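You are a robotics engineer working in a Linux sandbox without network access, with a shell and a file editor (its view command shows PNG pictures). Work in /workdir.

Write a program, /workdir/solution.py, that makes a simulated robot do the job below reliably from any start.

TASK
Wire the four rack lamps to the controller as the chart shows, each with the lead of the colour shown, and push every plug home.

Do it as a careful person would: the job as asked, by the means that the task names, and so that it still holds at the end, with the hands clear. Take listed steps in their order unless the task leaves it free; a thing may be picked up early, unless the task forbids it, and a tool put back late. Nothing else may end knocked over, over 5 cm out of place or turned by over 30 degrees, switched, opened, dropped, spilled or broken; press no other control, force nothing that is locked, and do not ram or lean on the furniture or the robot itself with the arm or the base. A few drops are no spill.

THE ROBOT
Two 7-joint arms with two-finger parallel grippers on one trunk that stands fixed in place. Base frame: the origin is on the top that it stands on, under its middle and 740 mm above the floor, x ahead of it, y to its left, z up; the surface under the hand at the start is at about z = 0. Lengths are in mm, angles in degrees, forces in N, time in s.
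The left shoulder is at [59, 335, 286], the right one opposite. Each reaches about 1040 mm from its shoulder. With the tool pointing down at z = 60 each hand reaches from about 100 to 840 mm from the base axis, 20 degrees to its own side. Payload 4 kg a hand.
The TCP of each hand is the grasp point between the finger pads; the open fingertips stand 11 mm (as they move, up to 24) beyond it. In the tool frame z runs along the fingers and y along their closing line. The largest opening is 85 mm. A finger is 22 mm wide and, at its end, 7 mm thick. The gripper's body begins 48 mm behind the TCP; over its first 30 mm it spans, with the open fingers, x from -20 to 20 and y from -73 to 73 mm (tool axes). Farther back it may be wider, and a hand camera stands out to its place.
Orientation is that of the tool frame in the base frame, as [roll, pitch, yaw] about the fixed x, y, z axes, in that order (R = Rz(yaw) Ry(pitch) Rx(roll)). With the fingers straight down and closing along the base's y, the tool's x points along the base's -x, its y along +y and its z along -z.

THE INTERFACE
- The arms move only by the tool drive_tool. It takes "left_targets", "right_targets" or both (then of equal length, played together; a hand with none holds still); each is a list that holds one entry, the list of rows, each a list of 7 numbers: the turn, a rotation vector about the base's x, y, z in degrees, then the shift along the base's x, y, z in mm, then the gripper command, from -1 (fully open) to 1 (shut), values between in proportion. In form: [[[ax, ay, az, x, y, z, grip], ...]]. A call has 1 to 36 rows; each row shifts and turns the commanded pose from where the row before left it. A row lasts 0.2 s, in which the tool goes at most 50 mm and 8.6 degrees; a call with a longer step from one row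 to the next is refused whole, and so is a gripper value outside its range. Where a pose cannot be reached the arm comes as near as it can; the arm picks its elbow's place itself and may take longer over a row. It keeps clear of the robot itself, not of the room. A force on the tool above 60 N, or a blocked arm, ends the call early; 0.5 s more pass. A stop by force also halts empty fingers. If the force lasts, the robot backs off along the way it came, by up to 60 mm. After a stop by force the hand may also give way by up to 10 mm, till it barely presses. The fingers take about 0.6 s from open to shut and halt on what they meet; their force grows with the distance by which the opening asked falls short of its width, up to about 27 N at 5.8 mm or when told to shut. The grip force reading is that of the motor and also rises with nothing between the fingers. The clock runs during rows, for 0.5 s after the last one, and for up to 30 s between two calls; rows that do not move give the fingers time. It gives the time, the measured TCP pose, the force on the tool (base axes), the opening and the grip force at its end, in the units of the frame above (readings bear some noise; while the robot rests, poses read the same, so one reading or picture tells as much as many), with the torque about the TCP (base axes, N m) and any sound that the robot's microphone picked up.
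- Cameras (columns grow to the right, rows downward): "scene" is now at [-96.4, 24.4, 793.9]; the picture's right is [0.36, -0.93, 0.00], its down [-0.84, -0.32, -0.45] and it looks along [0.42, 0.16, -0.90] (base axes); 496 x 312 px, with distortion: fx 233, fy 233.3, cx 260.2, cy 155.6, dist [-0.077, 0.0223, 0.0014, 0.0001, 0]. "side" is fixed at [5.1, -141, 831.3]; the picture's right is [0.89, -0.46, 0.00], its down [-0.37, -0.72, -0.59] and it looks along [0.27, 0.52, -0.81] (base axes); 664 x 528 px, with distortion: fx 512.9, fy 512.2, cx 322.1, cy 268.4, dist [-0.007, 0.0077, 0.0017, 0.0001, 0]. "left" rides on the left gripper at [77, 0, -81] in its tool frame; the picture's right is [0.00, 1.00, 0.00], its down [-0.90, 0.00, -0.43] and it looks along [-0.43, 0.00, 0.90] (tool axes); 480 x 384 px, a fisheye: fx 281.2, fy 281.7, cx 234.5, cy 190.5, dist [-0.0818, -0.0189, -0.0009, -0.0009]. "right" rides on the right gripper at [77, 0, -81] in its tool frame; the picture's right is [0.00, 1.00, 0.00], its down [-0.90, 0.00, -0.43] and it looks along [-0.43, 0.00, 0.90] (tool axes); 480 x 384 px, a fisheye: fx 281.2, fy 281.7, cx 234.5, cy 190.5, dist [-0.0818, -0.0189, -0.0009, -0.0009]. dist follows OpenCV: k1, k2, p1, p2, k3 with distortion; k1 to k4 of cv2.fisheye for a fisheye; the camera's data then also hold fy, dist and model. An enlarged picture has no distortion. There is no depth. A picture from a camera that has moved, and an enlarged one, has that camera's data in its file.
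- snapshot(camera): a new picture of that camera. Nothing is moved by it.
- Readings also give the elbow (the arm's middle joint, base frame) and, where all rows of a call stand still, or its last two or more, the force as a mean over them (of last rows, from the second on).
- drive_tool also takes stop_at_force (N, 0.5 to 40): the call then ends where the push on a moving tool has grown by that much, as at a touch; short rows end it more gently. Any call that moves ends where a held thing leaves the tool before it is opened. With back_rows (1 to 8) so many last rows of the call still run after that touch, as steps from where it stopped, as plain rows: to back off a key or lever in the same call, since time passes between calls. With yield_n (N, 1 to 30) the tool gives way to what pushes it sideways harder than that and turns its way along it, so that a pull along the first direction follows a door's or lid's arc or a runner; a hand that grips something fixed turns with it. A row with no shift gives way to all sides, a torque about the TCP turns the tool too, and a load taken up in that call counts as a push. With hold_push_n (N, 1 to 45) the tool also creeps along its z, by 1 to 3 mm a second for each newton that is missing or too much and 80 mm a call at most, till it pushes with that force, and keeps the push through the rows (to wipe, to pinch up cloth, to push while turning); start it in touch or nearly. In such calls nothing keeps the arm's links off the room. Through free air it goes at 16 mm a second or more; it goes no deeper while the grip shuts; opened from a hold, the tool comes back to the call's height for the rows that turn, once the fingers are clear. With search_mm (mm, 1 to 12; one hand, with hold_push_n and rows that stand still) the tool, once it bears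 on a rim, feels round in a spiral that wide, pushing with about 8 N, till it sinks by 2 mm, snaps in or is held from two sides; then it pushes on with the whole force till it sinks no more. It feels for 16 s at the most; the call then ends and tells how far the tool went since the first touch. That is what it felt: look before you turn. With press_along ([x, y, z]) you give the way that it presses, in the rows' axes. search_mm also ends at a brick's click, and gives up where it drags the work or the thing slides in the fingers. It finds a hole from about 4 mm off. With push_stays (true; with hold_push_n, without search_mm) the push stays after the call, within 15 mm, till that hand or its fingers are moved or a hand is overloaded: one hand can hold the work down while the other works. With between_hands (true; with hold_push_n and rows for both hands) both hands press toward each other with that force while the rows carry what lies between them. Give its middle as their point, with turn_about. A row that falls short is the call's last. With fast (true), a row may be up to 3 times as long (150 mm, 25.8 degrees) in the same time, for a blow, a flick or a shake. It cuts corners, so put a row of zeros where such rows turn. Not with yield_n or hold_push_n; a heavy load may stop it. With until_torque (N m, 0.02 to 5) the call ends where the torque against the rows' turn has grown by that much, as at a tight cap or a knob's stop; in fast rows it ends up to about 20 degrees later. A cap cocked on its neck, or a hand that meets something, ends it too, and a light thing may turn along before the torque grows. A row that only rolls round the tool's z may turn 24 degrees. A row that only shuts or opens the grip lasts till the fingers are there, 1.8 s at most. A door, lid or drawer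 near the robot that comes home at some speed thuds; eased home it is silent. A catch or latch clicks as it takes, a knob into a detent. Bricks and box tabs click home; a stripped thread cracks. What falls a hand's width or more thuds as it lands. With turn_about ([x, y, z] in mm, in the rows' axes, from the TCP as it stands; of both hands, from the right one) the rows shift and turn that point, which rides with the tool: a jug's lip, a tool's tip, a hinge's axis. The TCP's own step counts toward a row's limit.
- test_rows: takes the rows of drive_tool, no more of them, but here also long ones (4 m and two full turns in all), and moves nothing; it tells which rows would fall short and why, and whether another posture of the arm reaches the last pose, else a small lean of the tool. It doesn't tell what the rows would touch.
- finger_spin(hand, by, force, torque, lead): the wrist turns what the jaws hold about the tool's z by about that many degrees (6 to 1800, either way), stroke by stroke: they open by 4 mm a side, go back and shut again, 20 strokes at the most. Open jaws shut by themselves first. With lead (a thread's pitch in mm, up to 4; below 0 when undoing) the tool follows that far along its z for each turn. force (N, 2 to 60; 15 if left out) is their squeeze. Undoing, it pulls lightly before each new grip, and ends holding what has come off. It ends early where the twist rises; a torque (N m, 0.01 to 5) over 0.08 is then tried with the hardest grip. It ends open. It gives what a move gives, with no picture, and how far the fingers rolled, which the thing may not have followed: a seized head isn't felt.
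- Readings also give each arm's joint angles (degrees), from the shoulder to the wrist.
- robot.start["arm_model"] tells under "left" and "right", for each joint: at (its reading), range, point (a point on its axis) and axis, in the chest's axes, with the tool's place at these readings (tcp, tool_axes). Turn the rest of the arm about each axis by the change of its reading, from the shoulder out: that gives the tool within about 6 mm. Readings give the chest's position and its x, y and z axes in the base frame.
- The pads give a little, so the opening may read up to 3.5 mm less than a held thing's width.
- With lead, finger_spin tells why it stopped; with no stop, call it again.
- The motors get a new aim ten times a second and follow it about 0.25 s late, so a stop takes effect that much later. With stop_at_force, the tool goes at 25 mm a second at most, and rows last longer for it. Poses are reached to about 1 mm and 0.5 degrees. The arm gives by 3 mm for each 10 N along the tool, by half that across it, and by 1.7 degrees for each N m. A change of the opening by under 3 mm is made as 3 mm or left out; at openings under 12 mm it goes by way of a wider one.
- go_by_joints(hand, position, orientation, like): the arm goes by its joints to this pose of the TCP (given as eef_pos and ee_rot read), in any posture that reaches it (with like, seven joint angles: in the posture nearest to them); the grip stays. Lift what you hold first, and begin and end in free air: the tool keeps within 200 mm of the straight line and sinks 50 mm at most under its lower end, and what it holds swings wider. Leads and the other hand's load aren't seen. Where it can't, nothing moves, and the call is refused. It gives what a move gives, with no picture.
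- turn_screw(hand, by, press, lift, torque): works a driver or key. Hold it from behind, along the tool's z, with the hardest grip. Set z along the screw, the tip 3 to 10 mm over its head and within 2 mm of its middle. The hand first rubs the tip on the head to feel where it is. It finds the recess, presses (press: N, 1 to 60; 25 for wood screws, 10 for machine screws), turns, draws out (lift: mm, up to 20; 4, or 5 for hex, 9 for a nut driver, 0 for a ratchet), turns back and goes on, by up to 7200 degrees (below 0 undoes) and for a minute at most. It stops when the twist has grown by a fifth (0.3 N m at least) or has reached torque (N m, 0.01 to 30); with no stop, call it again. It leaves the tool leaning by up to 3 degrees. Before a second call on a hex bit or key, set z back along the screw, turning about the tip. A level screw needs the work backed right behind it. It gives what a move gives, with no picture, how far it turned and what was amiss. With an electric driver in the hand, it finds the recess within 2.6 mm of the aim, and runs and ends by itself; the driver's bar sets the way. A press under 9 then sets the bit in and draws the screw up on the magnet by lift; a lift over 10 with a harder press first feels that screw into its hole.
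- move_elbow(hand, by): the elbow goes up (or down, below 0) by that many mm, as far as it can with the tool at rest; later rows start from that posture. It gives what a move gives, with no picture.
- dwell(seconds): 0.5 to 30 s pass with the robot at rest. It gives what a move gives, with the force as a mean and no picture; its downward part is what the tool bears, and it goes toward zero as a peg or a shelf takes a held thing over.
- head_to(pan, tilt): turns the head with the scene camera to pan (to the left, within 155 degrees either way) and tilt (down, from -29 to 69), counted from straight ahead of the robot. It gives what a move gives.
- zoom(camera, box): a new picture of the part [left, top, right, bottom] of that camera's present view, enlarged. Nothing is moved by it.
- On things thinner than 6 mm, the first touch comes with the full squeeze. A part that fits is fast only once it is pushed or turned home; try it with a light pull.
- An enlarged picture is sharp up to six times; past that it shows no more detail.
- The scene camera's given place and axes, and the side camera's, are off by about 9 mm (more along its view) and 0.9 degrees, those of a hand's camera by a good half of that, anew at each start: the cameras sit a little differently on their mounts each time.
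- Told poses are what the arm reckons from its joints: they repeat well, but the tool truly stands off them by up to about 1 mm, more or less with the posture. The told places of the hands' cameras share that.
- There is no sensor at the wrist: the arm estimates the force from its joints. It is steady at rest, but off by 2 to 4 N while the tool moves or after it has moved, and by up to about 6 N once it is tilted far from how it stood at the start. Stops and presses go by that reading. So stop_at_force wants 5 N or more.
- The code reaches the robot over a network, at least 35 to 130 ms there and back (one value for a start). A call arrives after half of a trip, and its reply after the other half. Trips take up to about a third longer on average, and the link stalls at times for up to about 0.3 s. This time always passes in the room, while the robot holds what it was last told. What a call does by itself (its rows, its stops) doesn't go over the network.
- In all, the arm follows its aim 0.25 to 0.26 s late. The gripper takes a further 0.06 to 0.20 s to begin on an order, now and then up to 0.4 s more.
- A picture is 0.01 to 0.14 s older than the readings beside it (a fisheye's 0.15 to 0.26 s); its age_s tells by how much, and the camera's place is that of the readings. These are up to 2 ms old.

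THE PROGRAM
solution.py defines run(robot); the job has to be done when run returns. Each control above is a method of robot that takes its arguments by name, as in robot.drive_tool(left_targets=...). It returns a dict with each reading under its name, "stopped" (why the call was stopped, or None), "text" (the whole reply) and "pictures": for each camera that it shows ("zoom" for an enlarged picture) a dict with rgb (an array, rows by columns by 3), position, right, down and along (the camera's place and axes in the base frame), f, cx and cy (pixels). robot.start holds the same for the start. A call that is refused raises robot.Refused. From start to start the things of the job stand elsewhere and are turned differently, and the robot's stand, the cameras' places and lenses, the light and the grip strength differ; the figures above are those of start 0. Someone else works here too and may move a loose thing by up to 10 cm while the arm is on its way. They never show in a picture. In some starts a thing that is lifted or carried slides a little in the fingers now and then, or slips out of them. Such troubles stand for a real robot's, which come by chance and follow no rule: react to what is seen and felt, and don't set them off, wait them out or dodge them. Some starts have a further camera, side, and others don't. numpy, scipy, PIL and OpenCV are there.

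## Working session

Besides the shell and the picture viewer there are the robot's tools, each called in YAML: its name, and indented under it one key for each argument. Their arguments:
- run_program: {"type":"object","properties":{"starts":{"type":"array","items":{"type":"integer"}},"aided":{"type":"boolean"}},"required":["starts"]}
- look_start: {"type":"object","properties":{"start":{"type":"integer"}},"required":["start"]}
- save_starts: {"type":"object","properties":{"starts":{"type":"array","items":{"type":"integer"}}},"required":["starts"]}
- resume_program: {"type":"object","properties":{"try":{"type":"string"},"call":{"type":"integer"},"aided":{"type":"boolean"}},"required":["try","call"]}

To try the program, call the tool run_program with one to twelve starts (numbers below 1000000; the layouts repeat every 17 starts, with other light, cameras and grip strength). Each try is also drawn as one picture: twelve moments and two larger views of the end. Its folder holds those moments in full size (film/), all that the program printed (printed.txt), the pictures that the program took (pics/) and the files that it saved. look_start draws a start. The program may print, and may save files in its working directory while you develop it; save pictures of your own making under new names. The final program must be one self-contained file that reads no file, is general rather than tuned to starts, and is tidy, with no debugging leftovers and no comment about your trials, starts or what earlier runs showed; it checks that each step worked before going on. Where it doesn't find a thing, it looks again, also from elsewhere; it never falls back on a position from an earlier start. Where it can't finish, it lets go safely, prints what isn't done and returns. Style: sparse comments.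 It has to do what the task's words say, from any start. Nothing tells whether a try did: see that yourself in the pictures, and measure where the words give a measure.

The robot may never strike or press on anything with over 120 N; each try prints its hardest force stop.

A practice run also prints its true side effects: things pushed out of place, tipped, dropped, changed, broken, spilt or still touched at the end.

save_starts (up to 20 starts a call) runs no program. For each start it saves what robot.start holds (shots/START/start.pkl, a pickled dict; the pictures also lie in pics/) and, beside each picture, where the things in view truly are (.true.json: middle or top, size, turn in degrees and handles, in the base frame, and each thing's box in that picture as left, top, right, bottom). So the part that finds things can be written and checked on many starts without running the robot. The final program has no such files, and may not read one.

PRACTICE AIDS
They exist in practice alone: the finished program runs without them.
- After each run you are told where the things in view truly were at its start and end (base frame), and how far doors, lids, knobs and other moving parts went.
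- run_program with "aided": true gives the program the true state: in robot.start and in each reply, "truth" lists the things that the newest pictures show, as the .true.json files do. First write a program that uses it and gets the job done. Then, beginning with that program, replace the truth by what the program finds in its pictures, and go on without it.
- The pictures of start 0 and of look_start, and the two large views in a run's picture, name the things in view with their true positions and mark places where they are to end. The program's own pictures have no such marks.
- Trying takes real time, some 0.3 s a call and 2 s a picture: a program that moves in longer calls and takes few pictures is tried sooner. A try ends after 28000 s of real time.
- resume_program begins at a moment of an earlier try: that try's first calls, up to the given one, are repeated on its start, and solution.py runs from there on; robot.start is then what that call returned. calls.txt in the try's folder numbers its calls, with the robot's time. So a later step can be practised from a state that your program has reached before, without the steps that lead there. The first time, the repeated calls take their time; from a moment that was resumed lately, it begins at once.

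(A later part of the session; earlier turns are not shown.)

View /workdir/v/m.png

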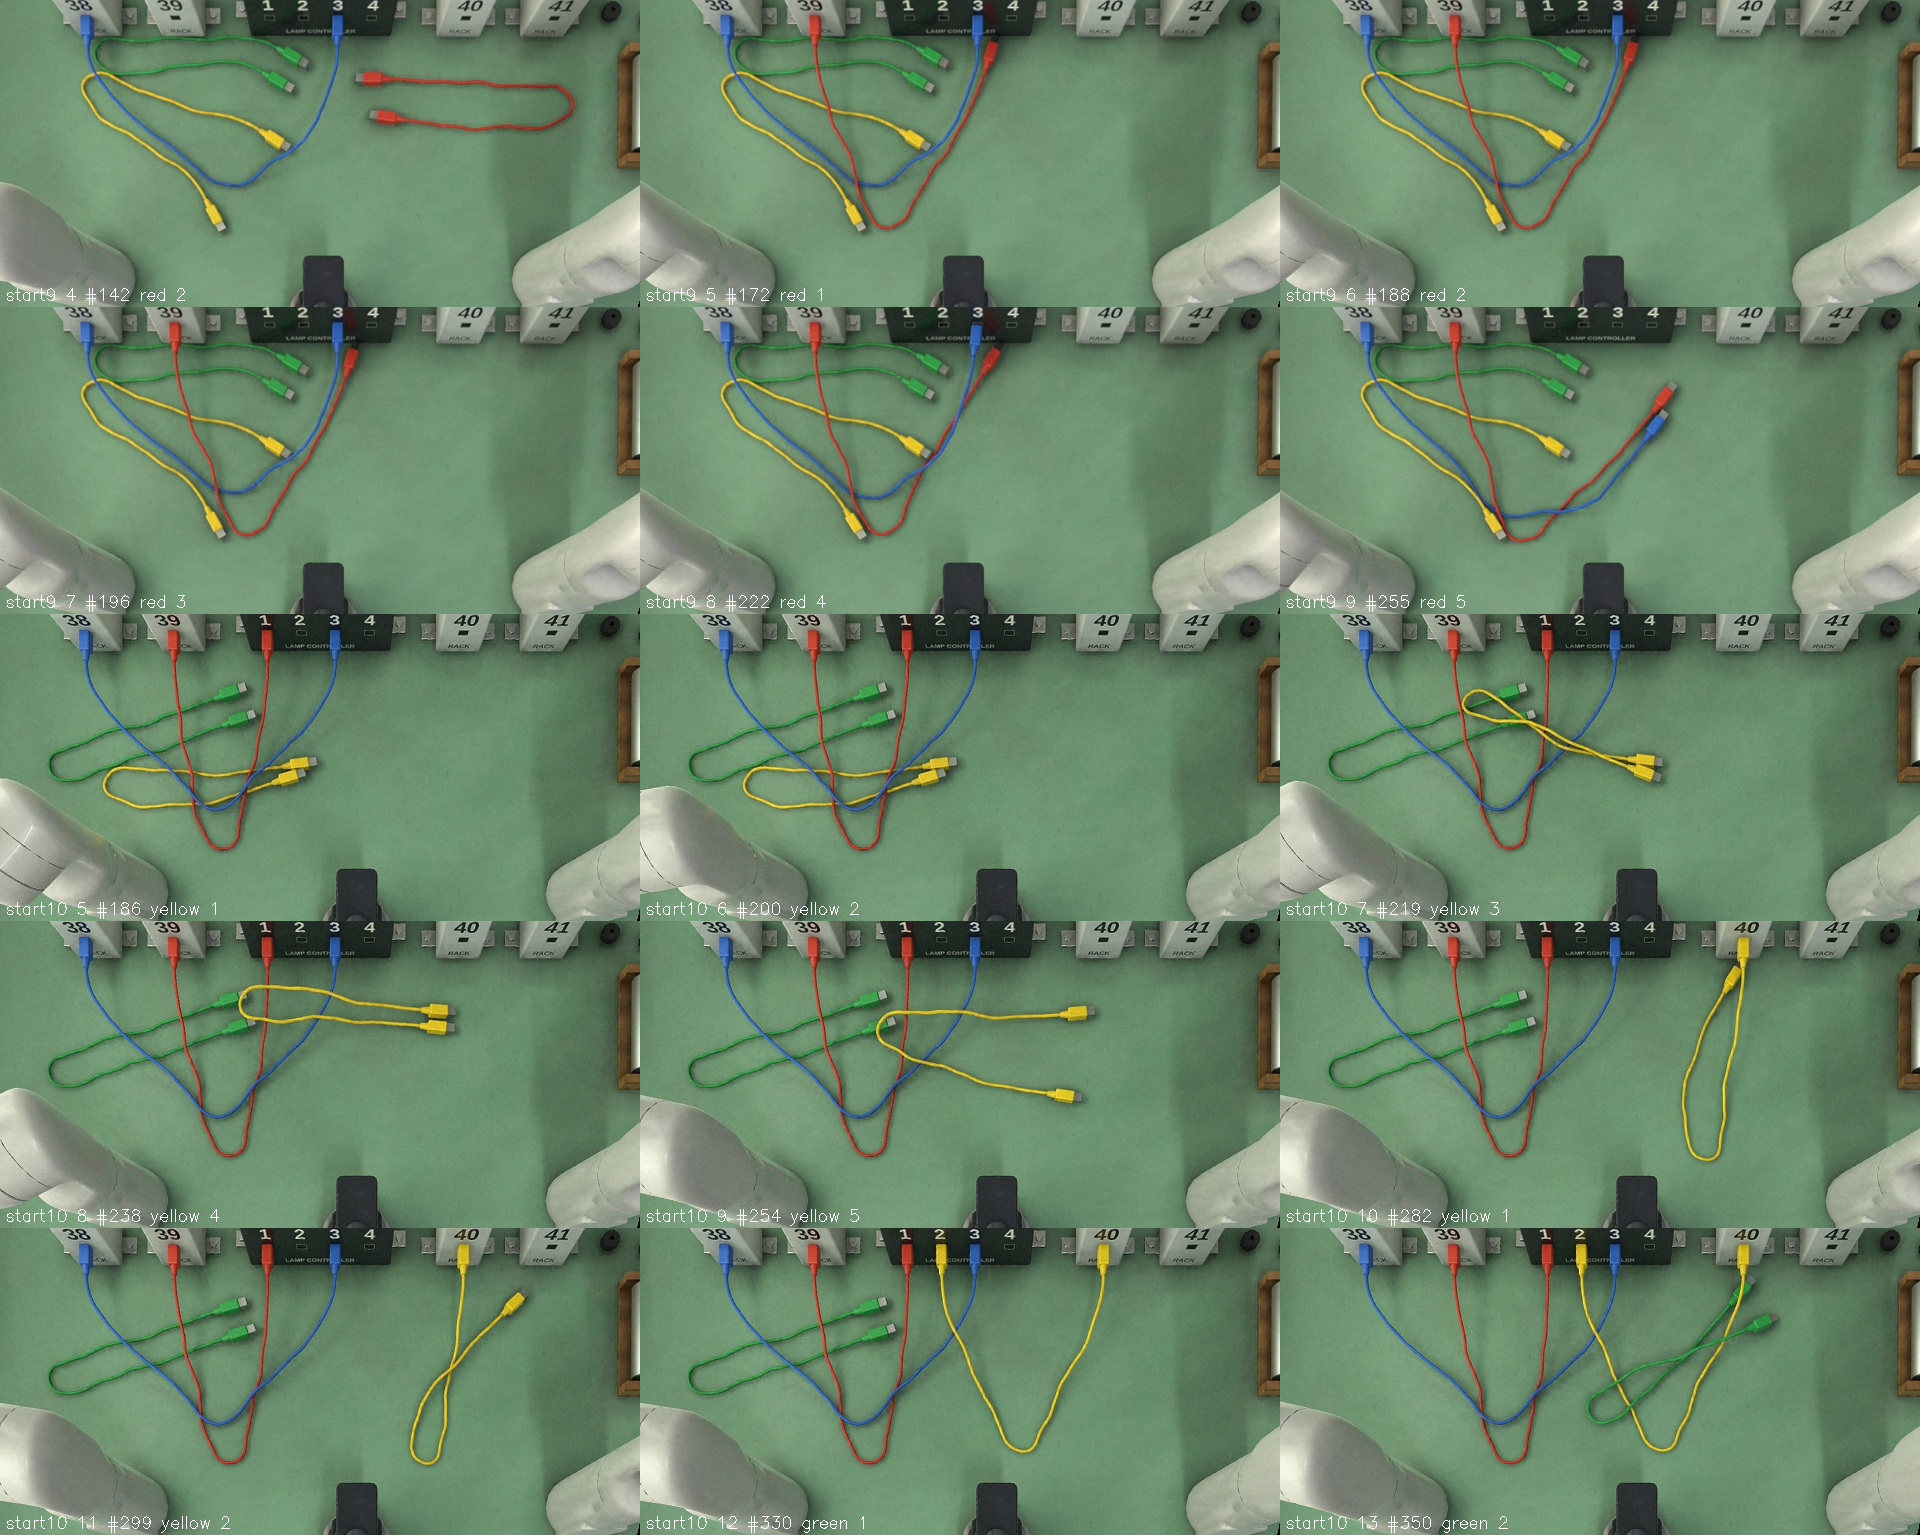

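```bash
cd /workdir; wc -l src/*; cat src/a_base.py src/b_arm.py
```

```text
  214 src/a_base.py
  330 src/b_arm.py
  149 src/c_rack.py
  283 src/d_plugs.py
  222 src/e_survey.py
  124 src/f_grasp.py
  321 src/g_plan.py
  310 src/h_job.py
   41 src/z_dev.py
 1994 total
"""Wires the rack lamps to the controller as the wiring chart shows.

Lengths are in mm, angles in degrees. A plug's frame lies in the middle of its body,
with x towards the nose and z up. A socket's frame lies in its mouth, with x inwards.
"""
import collections
import contextlib
import functools
import itertools
from dataclasses import dataclass

import cv2
import numpy as np
from scipy import ndimage, optimize
from scipy.spatial.transform import Rotation

UP = np.array([0.0, 0.0, 1.0])
FINGERS_DOWN = np.diag([-1.0, 1.0, -1.0])

# Sizes of the parts.
BODY = np.array([28.0, 15.0, 14.0])
BODY_ROUNDING = 2.3
NOSE = np.array([13.0, 12.0, 8.0])
RELIEF_LENGTH, RELIEF_RADII = 12.0, (5.2, 3.4)
CORD_RADIUS, LEAD_LENGTH = 2.25, 610.0
TIP, TAIL = BODY[0] / 2 + NOSE[0], BODY[0] / 2 + RELIEF_LENGTH
MOUTH = np.array([13.0, 9.0])
SOCKET_HEIGHT = 45.0
PORT_PITCH = 48.0
DOME_HEIGHT = 105.0
BOX_HEIGHT, LAMP_WIDTH, CONTROLLER_WIDTH = 86.0, 64.0, 206.0

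CARRY_HEIGHT, TRAVEL_HEIGHT, SWING_HEIGHT = 75.0, 190.0, 400.0
HAND_LENGTH = 330.0  # from the fingertips to the wrist
ROLL = 62.0  # enough to tip a plug onto its next side
CORD_STEP = 6.0
STIFF_LENGTH = 65.0  # pinched within this of its middle, a plug follows the fingers
NO_WAY = 1000.0

# Colours, as shares of red, green and blue.
BENCH_COLOUR = np.array([0.298, 0.397, 0.305])
COLOURS = {"red": np.array([0.61, 0.22, 0.17]), "yellow": np.array([0.47, 0.42, 0.11]),
           "blue": np.array([0.165, 0.305, 0.53]), "green": np.array([0.205, 0.535, 0.26])}


class Trouble(Exception):
    """A step did not work."""


# ---------------------------------------------------------------- geometry

def unit(v):
    return v / np.linalg.norm(v, axis=-1, keepdims=True)


def wrap(angle):
    return (angle + 180.0) % 360.0 - 180.0


def turn(rotvec):
    return Rotation.from_rotvec(rotvec, degrees=True).as_matrix()


def rotvec(matrix):
    return Rotation.from_matrix(matrix).as_rotvec(degrees=True)


def axes(heading, pitch=0.0, roll=0.0):
    """Frame whose x points along the heading, raised by pitch."""
    return Rotation.from_euler("ZYX", [heading, -pitch, roll], degrees=True).as_matrix()


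def hand_axes(heading, tilt=0.0, lean=0.0):
    """Fingers down, camera behind; tilt swings the tips forward, lean to the left."""
    return axes(heading, 0.0, lean) @ axes(0.0, tilt) @ FINGERS_DOWN


def heading_of(v):
    v = np.asarray(v)
    return np.degrees(np.arctan2(v[..., 1], v[..., 0]))


def direction(heading):
    angle = np.radians(heading)
    return np.stack([np.cos(angle), np.sin(angle), np.zeros_like(angle)], axis=-1)


@dataclass
class Pose:
    p: np.ndarray
    R: np.ndarray

    def __matmul__(self, other):
        return Pose(self.p + self.R @ other.p, self.R @ other.R)

    def inverse(self):
        return Pose(-self.R.T @ self.p, self.R.T)

    def to_world(self, points):
        return np.asarray(points, float) @ self.R.T + self.p

    def to_local(self, points):
        return (np.asarray(points, float) - self.p) @ self.R

    def shifted(self, d):
        return Pose(self.p + d, self.R)

    def ahead(self, distance):
        return self.shifted(self.R[:, 0] * distance)

    def at_height(self, z):
        return Pose(np.array([self.p[0], self.p[1], z]), self.R)

    @property
    def heading(self):
        return heading_of(self.R[:, 0])

    @property
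    def pitch(self):
        return np.degrees(np.arcsin(self.R[2, 0]))


def between(start, targets, step=15.0, angle=4.0):
    """Evenly spaced poses along straight moves from start through the targets."""
    poses = []
    for target in targets:
        shift, spin = target.p - start.p, rotvec(target.R @ start.R.T)
        n = int(max(np.linalg.norm(shift) / step, np.linalg.norm(spin) / angle)) + 1
        poses += [Pose(start.p + shift * k / n, turn(spin * k / n) @ start.R) for k in range(1, n + 1)]
        start = target
    return poses


def is_among(place, places, distance):
    return any(np.linalg.norm(place - other) < distance for other in places)


def cheapest(cost, good, places, count):
    """Indices of the cheapest good places that lie well apart."""
    found = []
    while good.any() and len(found) < count:
        found.append(np.argmin(np.where(good, cost, np.inf)))
        good = good & (np.linalg.norm(places - places[found[-1]], axis=1) > 70)
    return found


def box_corners(pose, half):
    return pose.to_world(np.array(list(itertools.product((-1, 1), repeat=3))) * half)


def box_distance(points, pose, half):
    d = np.abs(pose.to_local(points)) - half
    return np.linalg.norm(np.maximum(d, 0), axis=-1) + np.minimum(d.max(axis=-1), 0)


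# ---------------------------------------------------------------- cameras

class View:
    """A picture with its camera, whose told place is corrected by the mount error."""

    def __init__(self, picture, error=np.zeros(6), pose=None):
        self.picture = picture
        self.rgb = picture["rgb"]
        told = np.column_stack([picture[k] for k in ("right", "down", "along")])
        self.told = pose or Pose(np.array(picture["position"], float), turn(rotvec(told)))
        self.correct(error)
        self.focal = np.array([picture["f"], picture.get("fy", picture["f"])])
        self.centre = np.array([picture["cx"], picture["cy"]])
        self.size = np.array(self.rgb.shape[1::-1])

    def correct(self, error):
        self.pose = self.told @ Pose(error[:3], turn(error[3:]))

    def project(self, points):
        c = self.pose.to_local(points)
        xy = c[..., :2] / np.maximum(c[..., 2:], 1e-3)
        r = np.maximum(np.linalg.norm(xy, axis=-1, keepdims=True), 1e-9)
        k = self.picture.get("dist")
        if self.picture.get("model") == "fisheye":
            t = np.minimum(np.arctan(r), 1.3)
            xy = xy / r * t * (1 + k[0] * t ** 2 + k[1] * t ** 4 + k[2] * t ** 6 + k[3] * t ** 8)
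        elif k is not None:
            xy = xy * (1 + k[0] * r ** 2 + k[1] * r ** 4 + k[4] * r ** 6)
        return xy * self.focal + self.centre

    def rays(self, pixels):
        xy = (np.asarray(pixels, float) - self.centre) / self.focal
        k = self.picture.get("dist")
        if k is not None:
            undo = cv2.fisheye.undistortPoints if self.picture["model"] == "fisheye" else cv2.undistortPoints
            xy = undo(xy.reshape(-1, 1, 2), np.eye(3), np.asarray(k, float)).reshape(xy.shape)
        return unit(np.concatenate([xy, np.ones_like(xy[..., :1])], axis=-1)) @ self.pose.R.T

    def at_height(self, pixels, z):
        d = self.rays(pixels)
        return self.pose.p + d * (z - self.pose.p[2]) / np.minimum(d[..., 2:], -1e-6)

    def sees(self, points, margin=0.0):
        uv = self.project(points)
        return np.all((uv >= margin) & (uv <= self.size - 1 - margin), axis=-1)

    def sample(self, image, points):
        uv = np.clip(self.project(points), -10, 3000).astype(np.float32)
        return cv2.remap(image, uv[..., 0], uv[..., 1], cv2.INTER_LINEAR)

    def box_round(self, points, margin=0.0):
        """The part of the picture that holds the points."""
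        uv = np.clip(self.project(points), 0, self.size - 1)
        low, high = uv.min(axis=0), uv.max(axis=0)
        half = np.minimum(np.maximum((high - low) / 2 + margin, self.size / 12), (self.size - 1) / 2)
        middle = np.clip((low + high) / 2, half, self.size - 1 - half)
        return [float(v) for v in (*(middle - half), *(middle + half))]


# ---------------------------------------------------------------- arms

@functools.cache
def hand_outline(gap):
    """Points on the outside of the hand, in the tool frame."""
    tip, inner = np.sqrt(57.5 ** 2 - (gap / 2 - 5.7) ** 2) - 33.0, gap / 2
    profile = np.array([(11, inner + 7.5, tip), (11, inner + 7.5, tip - 13), (11, inner + 14, tip - 19),
                        (12, inner + 17, tip - 34), (19, inner + 32, tip - 48), (20, 67, -60), (22, 67, -80)])
    along = np.linspace(0, len(profile) - 1, 19)
    profile = np.column_stack([np.interp(along, range(len(profile)), c) for c in profile.T])
    points = [profile * [sx, sy, 1] for sx in (-1, 0, 1) for sy in (-1, 1)]
    points += [[(sx * 11, sy * inner, tip) for sx in (-1, 0, 1) for sy in (-1, 1)]]
    points += [[(sx * 20, sy * 15, z) for sx in (-1, 1) for sy in (-1, 0, 1) for z in (-25, -45, -65)]]
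    ring = np.radians(np.arange(0, 360, 30))
    points += [np.column_stack([r * np.cos(ring), r * np.sin(ring), np.full(12, z)])
               for r, z in ((42, -78), (62, -100), (62, -130), (50, -180), (50, -240), (55, -310))]
    points += [np.array(list(itertools.product((62, 83, 104), (-17, 0, 17), (-73, -112))))]
    return np.vstack(points).astype(float)


class Kinematics:
    """The arm's joints, for many postures at once."""

    def __init__(self, model, chest):
        self.zero = np.array(model["at"], float)
        self.limits = np.array(model["range"], float)
        self.points = chest.to_world(model["point"])
        self.axes = unit(np.array(model["axis"])) @ chest.R.T
        self.tool = chest @ Pose(np.array(model["tcp"]), turn(rotvec(np.array(model["tool_axes"]).T)))
        self.shoulder = self.points[1]
        self.wrist = self.tool.to_local(self.points[5])
        self.cross = np.array([np.cross(np.eye(3), a) for a in self.axes])

    def forward(self, q):
        R, t = np.tile(np.eye(3), (len(q), 1, 1)), np.zeros((len(q), 3))
        points, spins = [], []
        for angle, point, axis, K in zip(np.radians(q - self.zero).T, self.points, self.axes, self.cross):
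            points.append(R @ point + t)
            spins.append(R @ axis)
            a = angle[:, None, None]
            R = R @ (np.eye(3) + np.sin(a) * K + (1 - np.cos(a)) * (K @ K))
            t = points[-1] - R @ point
        return R @ self.tool.p + t, R @ self.tool.R, np.stack(points, 1), np.stack(spins, 1)

    def step(self, q, pose):
        """One least-motion step towards the pose, which is how the arm itself follows rows."""
        p, R, points, spins = self.forward(q)
        J = np.concatenate([np.cross(spins, p[:, None] - points) / 300, spins], axis=2)
        error = np.hstack([(pose.p - p) / 300, np.radians(rotvec(pose.R @ R.transpose(0, 2, 1)))])
        dq = np.degrees(J @ np.linalg.solve(J.transpose(0, 2, 1) @ J + 1e-4 * np.eye(6), error[..., None]))[..., 0]
        dq /= np.maximum(np.abs(dq).max(axis=1, keepdims=True) / 25, 1)
        return q + dq, 300 * np.linalg.norm(error, axis=1)

    def postures(self, pose, count=120):
        low, high = np.array([[-90, 5, -70, 50, -180, -90, -180], [90, 60, 70, 135, 180, 90, 180]])
        q = np.random.default_rng(0).uniform(low, high, (count, 7))
        for _ in range(24):
            q, miss = self.step(q, pose)
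        q = wrap(q)
        return q[(miss < 0.5) & np.all((q > self.limits[:, 0]) & (q < self.limits[:, 1]), axis=1)]


class Room:
    """What the hands keep clear of: the boxes, the chart behind them and the wall at the bench's left end."""

    def __init__(self):
        self.boxes = []
        self.front = 380.0
        self.middle = 100.0
        self.left_bound = 550.0

    def parking(self, side):
        return np.array([460.0, max(430, self.middle + 330) if side == "left" else -430, 390.0])

    def clearance(self, points, boxes=()):
        """Least distance to the fixed things, over the last axis of points."""
        back = np.maximum(self.front + 75 + 0.55 * points[..., 2] - points[..., 0], points[..., 2] - 290)
        distances = [back, self.left_bound + 20 - points[..., 1]]
        distances += [box_distance(points, *box) for box in (*self.boxes, *boxes)]
        return np.min(distances, axis=0).min(axis=-1)


class Arm:
    def __init__(self, link, room, side):
        self.link, self.room, self.side = link, room, side
        start = link.state
        chest = Pose(np.array(start["chest position"], float), np.array(start["chest axes"], float).T)
        self.kinematics = Kinematics(start["arm_model"][side], chest)
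        self.aim = self.pose
        self.opening = self.gap
        self.lens = start["pictures"][side]
        self.mount = self.pose.inverse() @ View(self.lens).pose
        self.mount_error = np.zeros(6)

    @property
    def pose(self):
        state = self.link.state
        return Pose(np.array(state[self.side + "_eef_pos"], float),
                    Rotation.from_euler("xyz", state[self.side + "_ee_rot"], degrees=True).as_matrix())

    @property
    def joints(self):
        return np.array(self.link.state[self.side + "_joint angles"], float)

    @property
    def gap(self):
        return self.link.state[self.side + "_finger_gap"]

    @property
    def force(self):
        return np.array(self.link.state[self.side + "_force"], float)

    # ---- moving

    def play(self, poses, rest=0, **options):
        """Drives through the poses, one a row. Tells whether the rows ran to their end."""
        grip = float(np.clip(1 - self.opening / 42.5, -1, 1))
        poses = between(self.aim, poses, 48.0, 8.4)
        poses += [poses[-1] if poses else self.aim] * rest
        for first in range(0, len(poses), 36):
            part = [self.aim, *poses[first:first + 36]]
            rows = [[*map(float, rotvec(b.R @ a.R.T)), *map(float, b.p - a.p), grip] for a, b in itertools.pairwise(part)]
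            reply = self.link.call("drive_tool", **{self.side + "_targets": [rows]}, **options)
            if reply["stopped"] or "out of reach" in reply["text"]:
                self.aim = self.pose
                return False
            self.aim = part[-1]
        return True

    def move(self, *targets, step=35.0, rest=0, **options):
        return self.play(between(self.aim, targets, step, 7.0), rest, **options)

    def go(self, *targets, **options):
        if not self.move(*targets, **options):
            raise Trouble(f"the {self.side} hand did not get where it was going")

    def settle(self, target):
        """Comes to rest right at the target, in free air."""
        self.go(target, rest=2)
        self.aim = self.pose
        if np.linalg.norm(self.aim.p - target.p) > 0.5:
            self.go(target, rest=2)

    def set_gap(self, gap):
        self.opening = gap
        self.play([], rest=2)

    def rise(self):
        """Draws the fingers out along their length and goes up to where the hand can travel."""
        if self.aim.p[2] < TRAVEL_HEIGHT - 1:
            out = self.aim.shifted(-self.aim.R[:, 2] * np.clip(110 - self.aim.p[2], 0, 50))
            if not self.move(out, out.at_height(TRAVEL_HEIGHT)):
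                self.retreat()

    def open_space(self, height):
        return Pose(np.array([330.0, 0.3 * self.kinematics.shoulder[1], height]), self.aim.R)

    def retreat(self):
        """Gets out of a tight posture, towards the space ahead of the chest."""
        self.move(self.open_space(TRAVEL_HEIGHT + 40), stop_at_force=15)

    def travel(self, targets):
        """Goes over the first target and down to it, in a posture that suits the later ones."""
        self.rise()
        for station in (self.aim, self.aim.at_height(SWING_HEIGHT), self.open_space(SWING_HEIGHT), None):
            if station is None:
                self.retreat()
            elif not self.is_at(station, 30, 180) and self.way_cost([station]) < NO_WAY / 2:
                self.go(station)
            for height in (TRAVEL_HEIGHT, SWING_HEIGHT):
                over = targets[0].at_height(max(targets[0].p[2], height))
                if self.take_posture([over, *targets]):
                    return self.go(over, targets[0], rest=2)
        raise Trouble(f"the {self.side} hand finds no way")

    def take_posture(self, targets):
        """Swings to the first target if that eases the way on. Tells whether the way can now be followed."""
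        direct = self.way_cost(targets)
        q, cost = self.best_postures(targets)
        cost = cost + np.abs(q - self.joints).max(axis=1, initial=0) / 120
        for k in np.argsort(cost)[:25]:
            if cost[k] > min(direct - 2, NO_WAY / 2):
                break
            if self.swing_is_clear(q[k]) and self.swing(targets[0], q[k]):
                break
        return self.way_cost(targets) < NO_WAY / 2

    def swing(self, pose, q):
        angles = Rotation.from_matrix(pose.R).as_euler("xyz", degrees=True)
        try:
            reply = self.link.call("go_by_joints", hand=self.side, position=pose.p.tolist(),
                                   orientation=angles.tolist(), like=q.tolist())
        except Trouble:
            return False
        arrived = not reply["stopped"] and np.linalg.norm(self.pose.p - pose.p) < 4
        self.aim = pose if arrived else self.pose
        if not arrived:
            raise Trouble(f"the {self.side} arm was stopped on its way")
        return True

    def park(self):
        self.rise()
        poses = [Pose(self.room.parking(self.side), hand_axes(heading)) for heading in range(-150, 181, 30)]
        costs = [self.way_cost([pose]) for pose in poses]
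        self.travel([poses[np.argmin(costs) if min(costs) < NO_WAY / 2 else 5]])

    # ---- what the arm can do

    def room_for_wrist(self, wrists):
        """How far wrists are from meeting the other arm, which is parked."""
        upper_arm = self.kinematics.shoulder[:2] * [1, -1.04] + [40, 0]
        hand = self.room.parking("right" if self.side == "left" else "left")[:2]
        return np.minimum(np.linalg.norm(wrists[:, :2] - upper_arm, axis=1) - 175,
                          np.linalg.norm(wrists[:, :2] - hand, axis=1) - 150)

    def reaches(self, wrists, margin=0.0):
        """A quick test of places for the wrist."""
        distance = np.linalg.norm(wrists - self.kinematics.shoulder, axis=1)
        return np.min([distance - 248, 728 - distance, self.room_for_wrist(wrists) - 12], axis=0) > margin

    def spans(self, targets, margin=0.0):
        return self.reaches(np.array([t.to_world(self.kinematics.wrist) for t in targets]), margin).all()

    def strain(self, q):
        """Cost of postures: near a joint's end, with the elbow swung aside, or short of room."""
        low, high = self.kinematics.limits.T
        margin = np.minimum(q - low, high - q)
        margin[:, 3] = np.minimum(2.5 * (high[3] - q[:, 3]), q[:, 3] - 12)
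        joints = self.kinematics.forward(q)[2]
        shoulder, elbow, wrist = self.kinematics.shoulder, joints[:, 3], joints[:, 5]
        pole = np.hypot(np.maximum(elbow[:, 0], 0), elbow[:, 1])
        room = np.stack([elbow[:, 2] - 400, self.room.left_bound - 70 - elbow[:, 1], elbow[:, 1] + 600,
                         elbow[:, 0] + 40, pole - 130, self.room_for_wrist(wrist)], axis=1) / 3
        margin = np.hstack([margin, room])
        aside = (unit(np.cross(wrist - shoulder, UP)) * (elbow - shoulder)).sum(axis=1)
        return (np.maximum(22 - margin, 0) ** 2).sum(axis=1) / 60 + (aside / 170) ** 2 + NO_WAY * (margin < 4).any(axis=1)

    def follow(self, q, start, targets):
        """The cost of following the targets from each of the postures."""
        worst, travel, step = np.zeros(len(q)), np.zeros(len(q)), self.kinematics.step
        for pose in between(start, targets, 25.0, 6.0):
            before = q
            q, miss = step(step(step(q, pose)[0], pose)[0], pose)
            swing = np.abs(q - before).max(axis=1)
            worst = np.maximum(worst, self.strain(q) + NO_WAY * (miss > 1) + np.maximum(swing - 9, 0))
            travel += swing
            if worst.min() > NO_WAY / 2:
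                break
        return worst + travel / 200

    def way_cost(self, targets):
        return float(self.follow(self.joints[None], self.aim, targets)[0])

    def best_postures(self, targets):
        """Postures at the first target with the cost of going on through the others."""
        q = self.kinematics.postures(targets[0]) if self.spans(targets) else np.zeros((0, 7))
        return q, self.follow(q, targets[0], targets) if len(q) else np.zeros(0)

    def least_cost(self, targets):
        return float(self.best_postures(targets)[1].min(initial=NO_WAY))

    def swing_is_clear(self, q):
        way = self.joints + np.linspace(0, 1, 24)[:, None] * (q - self.joints)
        p, R, joints, _ = self.kinematics.forward(way)
        points = np.einsum("nij,kj->nki", R, hand_outline(self.opening)) + p[:, None]
        low = min(points[0, :, 2].min(), points[-1, :, 2].min(), 150.0) - 25
        clear = self.room.clearance(points)
        elbow = joints[:, 3]
        return (points[..., 2].min() > low and clear.min() > min(clear[0], clear[-1], 40.0) - 10
                and elbow[:, 1].max() < max(self.room.left_bound - 70, elbow[0, 1] + 5) and elbow[:, 2].min() > 400)

    def is_at(self, pose, distance, angle):
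        return np.linalg.norm(self.aim.p - pose.p) < distance and np.linalg.norm(rotvec(pose.R @ self.aim.R.T)) < angle

    def look(self, points, margin=5.0):
        """An enlarged picture of the points."""
        box = View(self.lens, self.mount_error, self.pose @ self.mount).box_round(points, margin)
        return View(self.link.call("zoom", camera=self.side, box=box)["pictures"]["zoom"], self.mount_error)


class Head:
    def __init__(self, link):
        self.link = link
        self.picture = link.state["pictures"]["scene"]
        self.mount_error = np.zeros(6)

    @property
    def view(self):
        return View(self.picture, self.mount_error)

    def turn_to(self, pan, tilt):
        self.link.call("head_to", pan=float(pan), tilt=float(tilt))
        self.picture = self.link.call("snapshot", camera="scene")["pictures"]["scene"]

    def look(self, points, margin=2.0):
        box = self.view.box_round(points, margin)
        return View(self.link.call("zoom", camera="scene", box=box)["pictures"]["zoom"], self.mount_error)

    def top_view(self, low, high):
        """The bench between two corners, a millimetre to a pixel, put together from enlarged pictures."""
        x, y = np.meshgrid(np.arange(high[0], low[0], -1.0), np.arange(high[1], low[1], -1.0), indexing="ij")
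        points, rgb = np.dstack([x, y, np.zeros(x.shape)]), np.zeros((*x.shape, 3), np.uint8)
        halves = [(slice(0, n // 2), slice(n // 2, n)) for n in x.shape]
        for part in itertools.product(*halves):
            view = self.look(points[part][::10, ::10].reshape(-1, 3), 4.0)
            rgb[part] = view.sample(view.rgb, points[part])
        eye = self.view.pose.p
        return View({"rgb": rgb, "position": eye, "right": (0, -1, 0), "down": (-1, 0, 0), "along": (0, 0, -1),
                     "f": eye[2], "cx": high[1] - eye[1], "cy": high[0] - eye[0]})


class Link:
    """The robot, its newest readings and what it has heard."""

    def __init__(self, robot):
        self.robot = robot
        self.state = dict(robot.start)
        self.heard = collections.Counter()

    def call(self, name, **arguments):
        try:
            reply = getattr(self.robot, name)(**arguments)
        except self.robot.Refused as refusal:
            raise Trouble(f"{name} was refused ({refusal})") from refusal
        self.state.update(reply)
        sounds = " ".join(line for line in reply["text"].splitlines() if line.startswith("heard"))
        self.heard.update(word for word in ("snap", "pop") if word in sounds)
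        return reply
```

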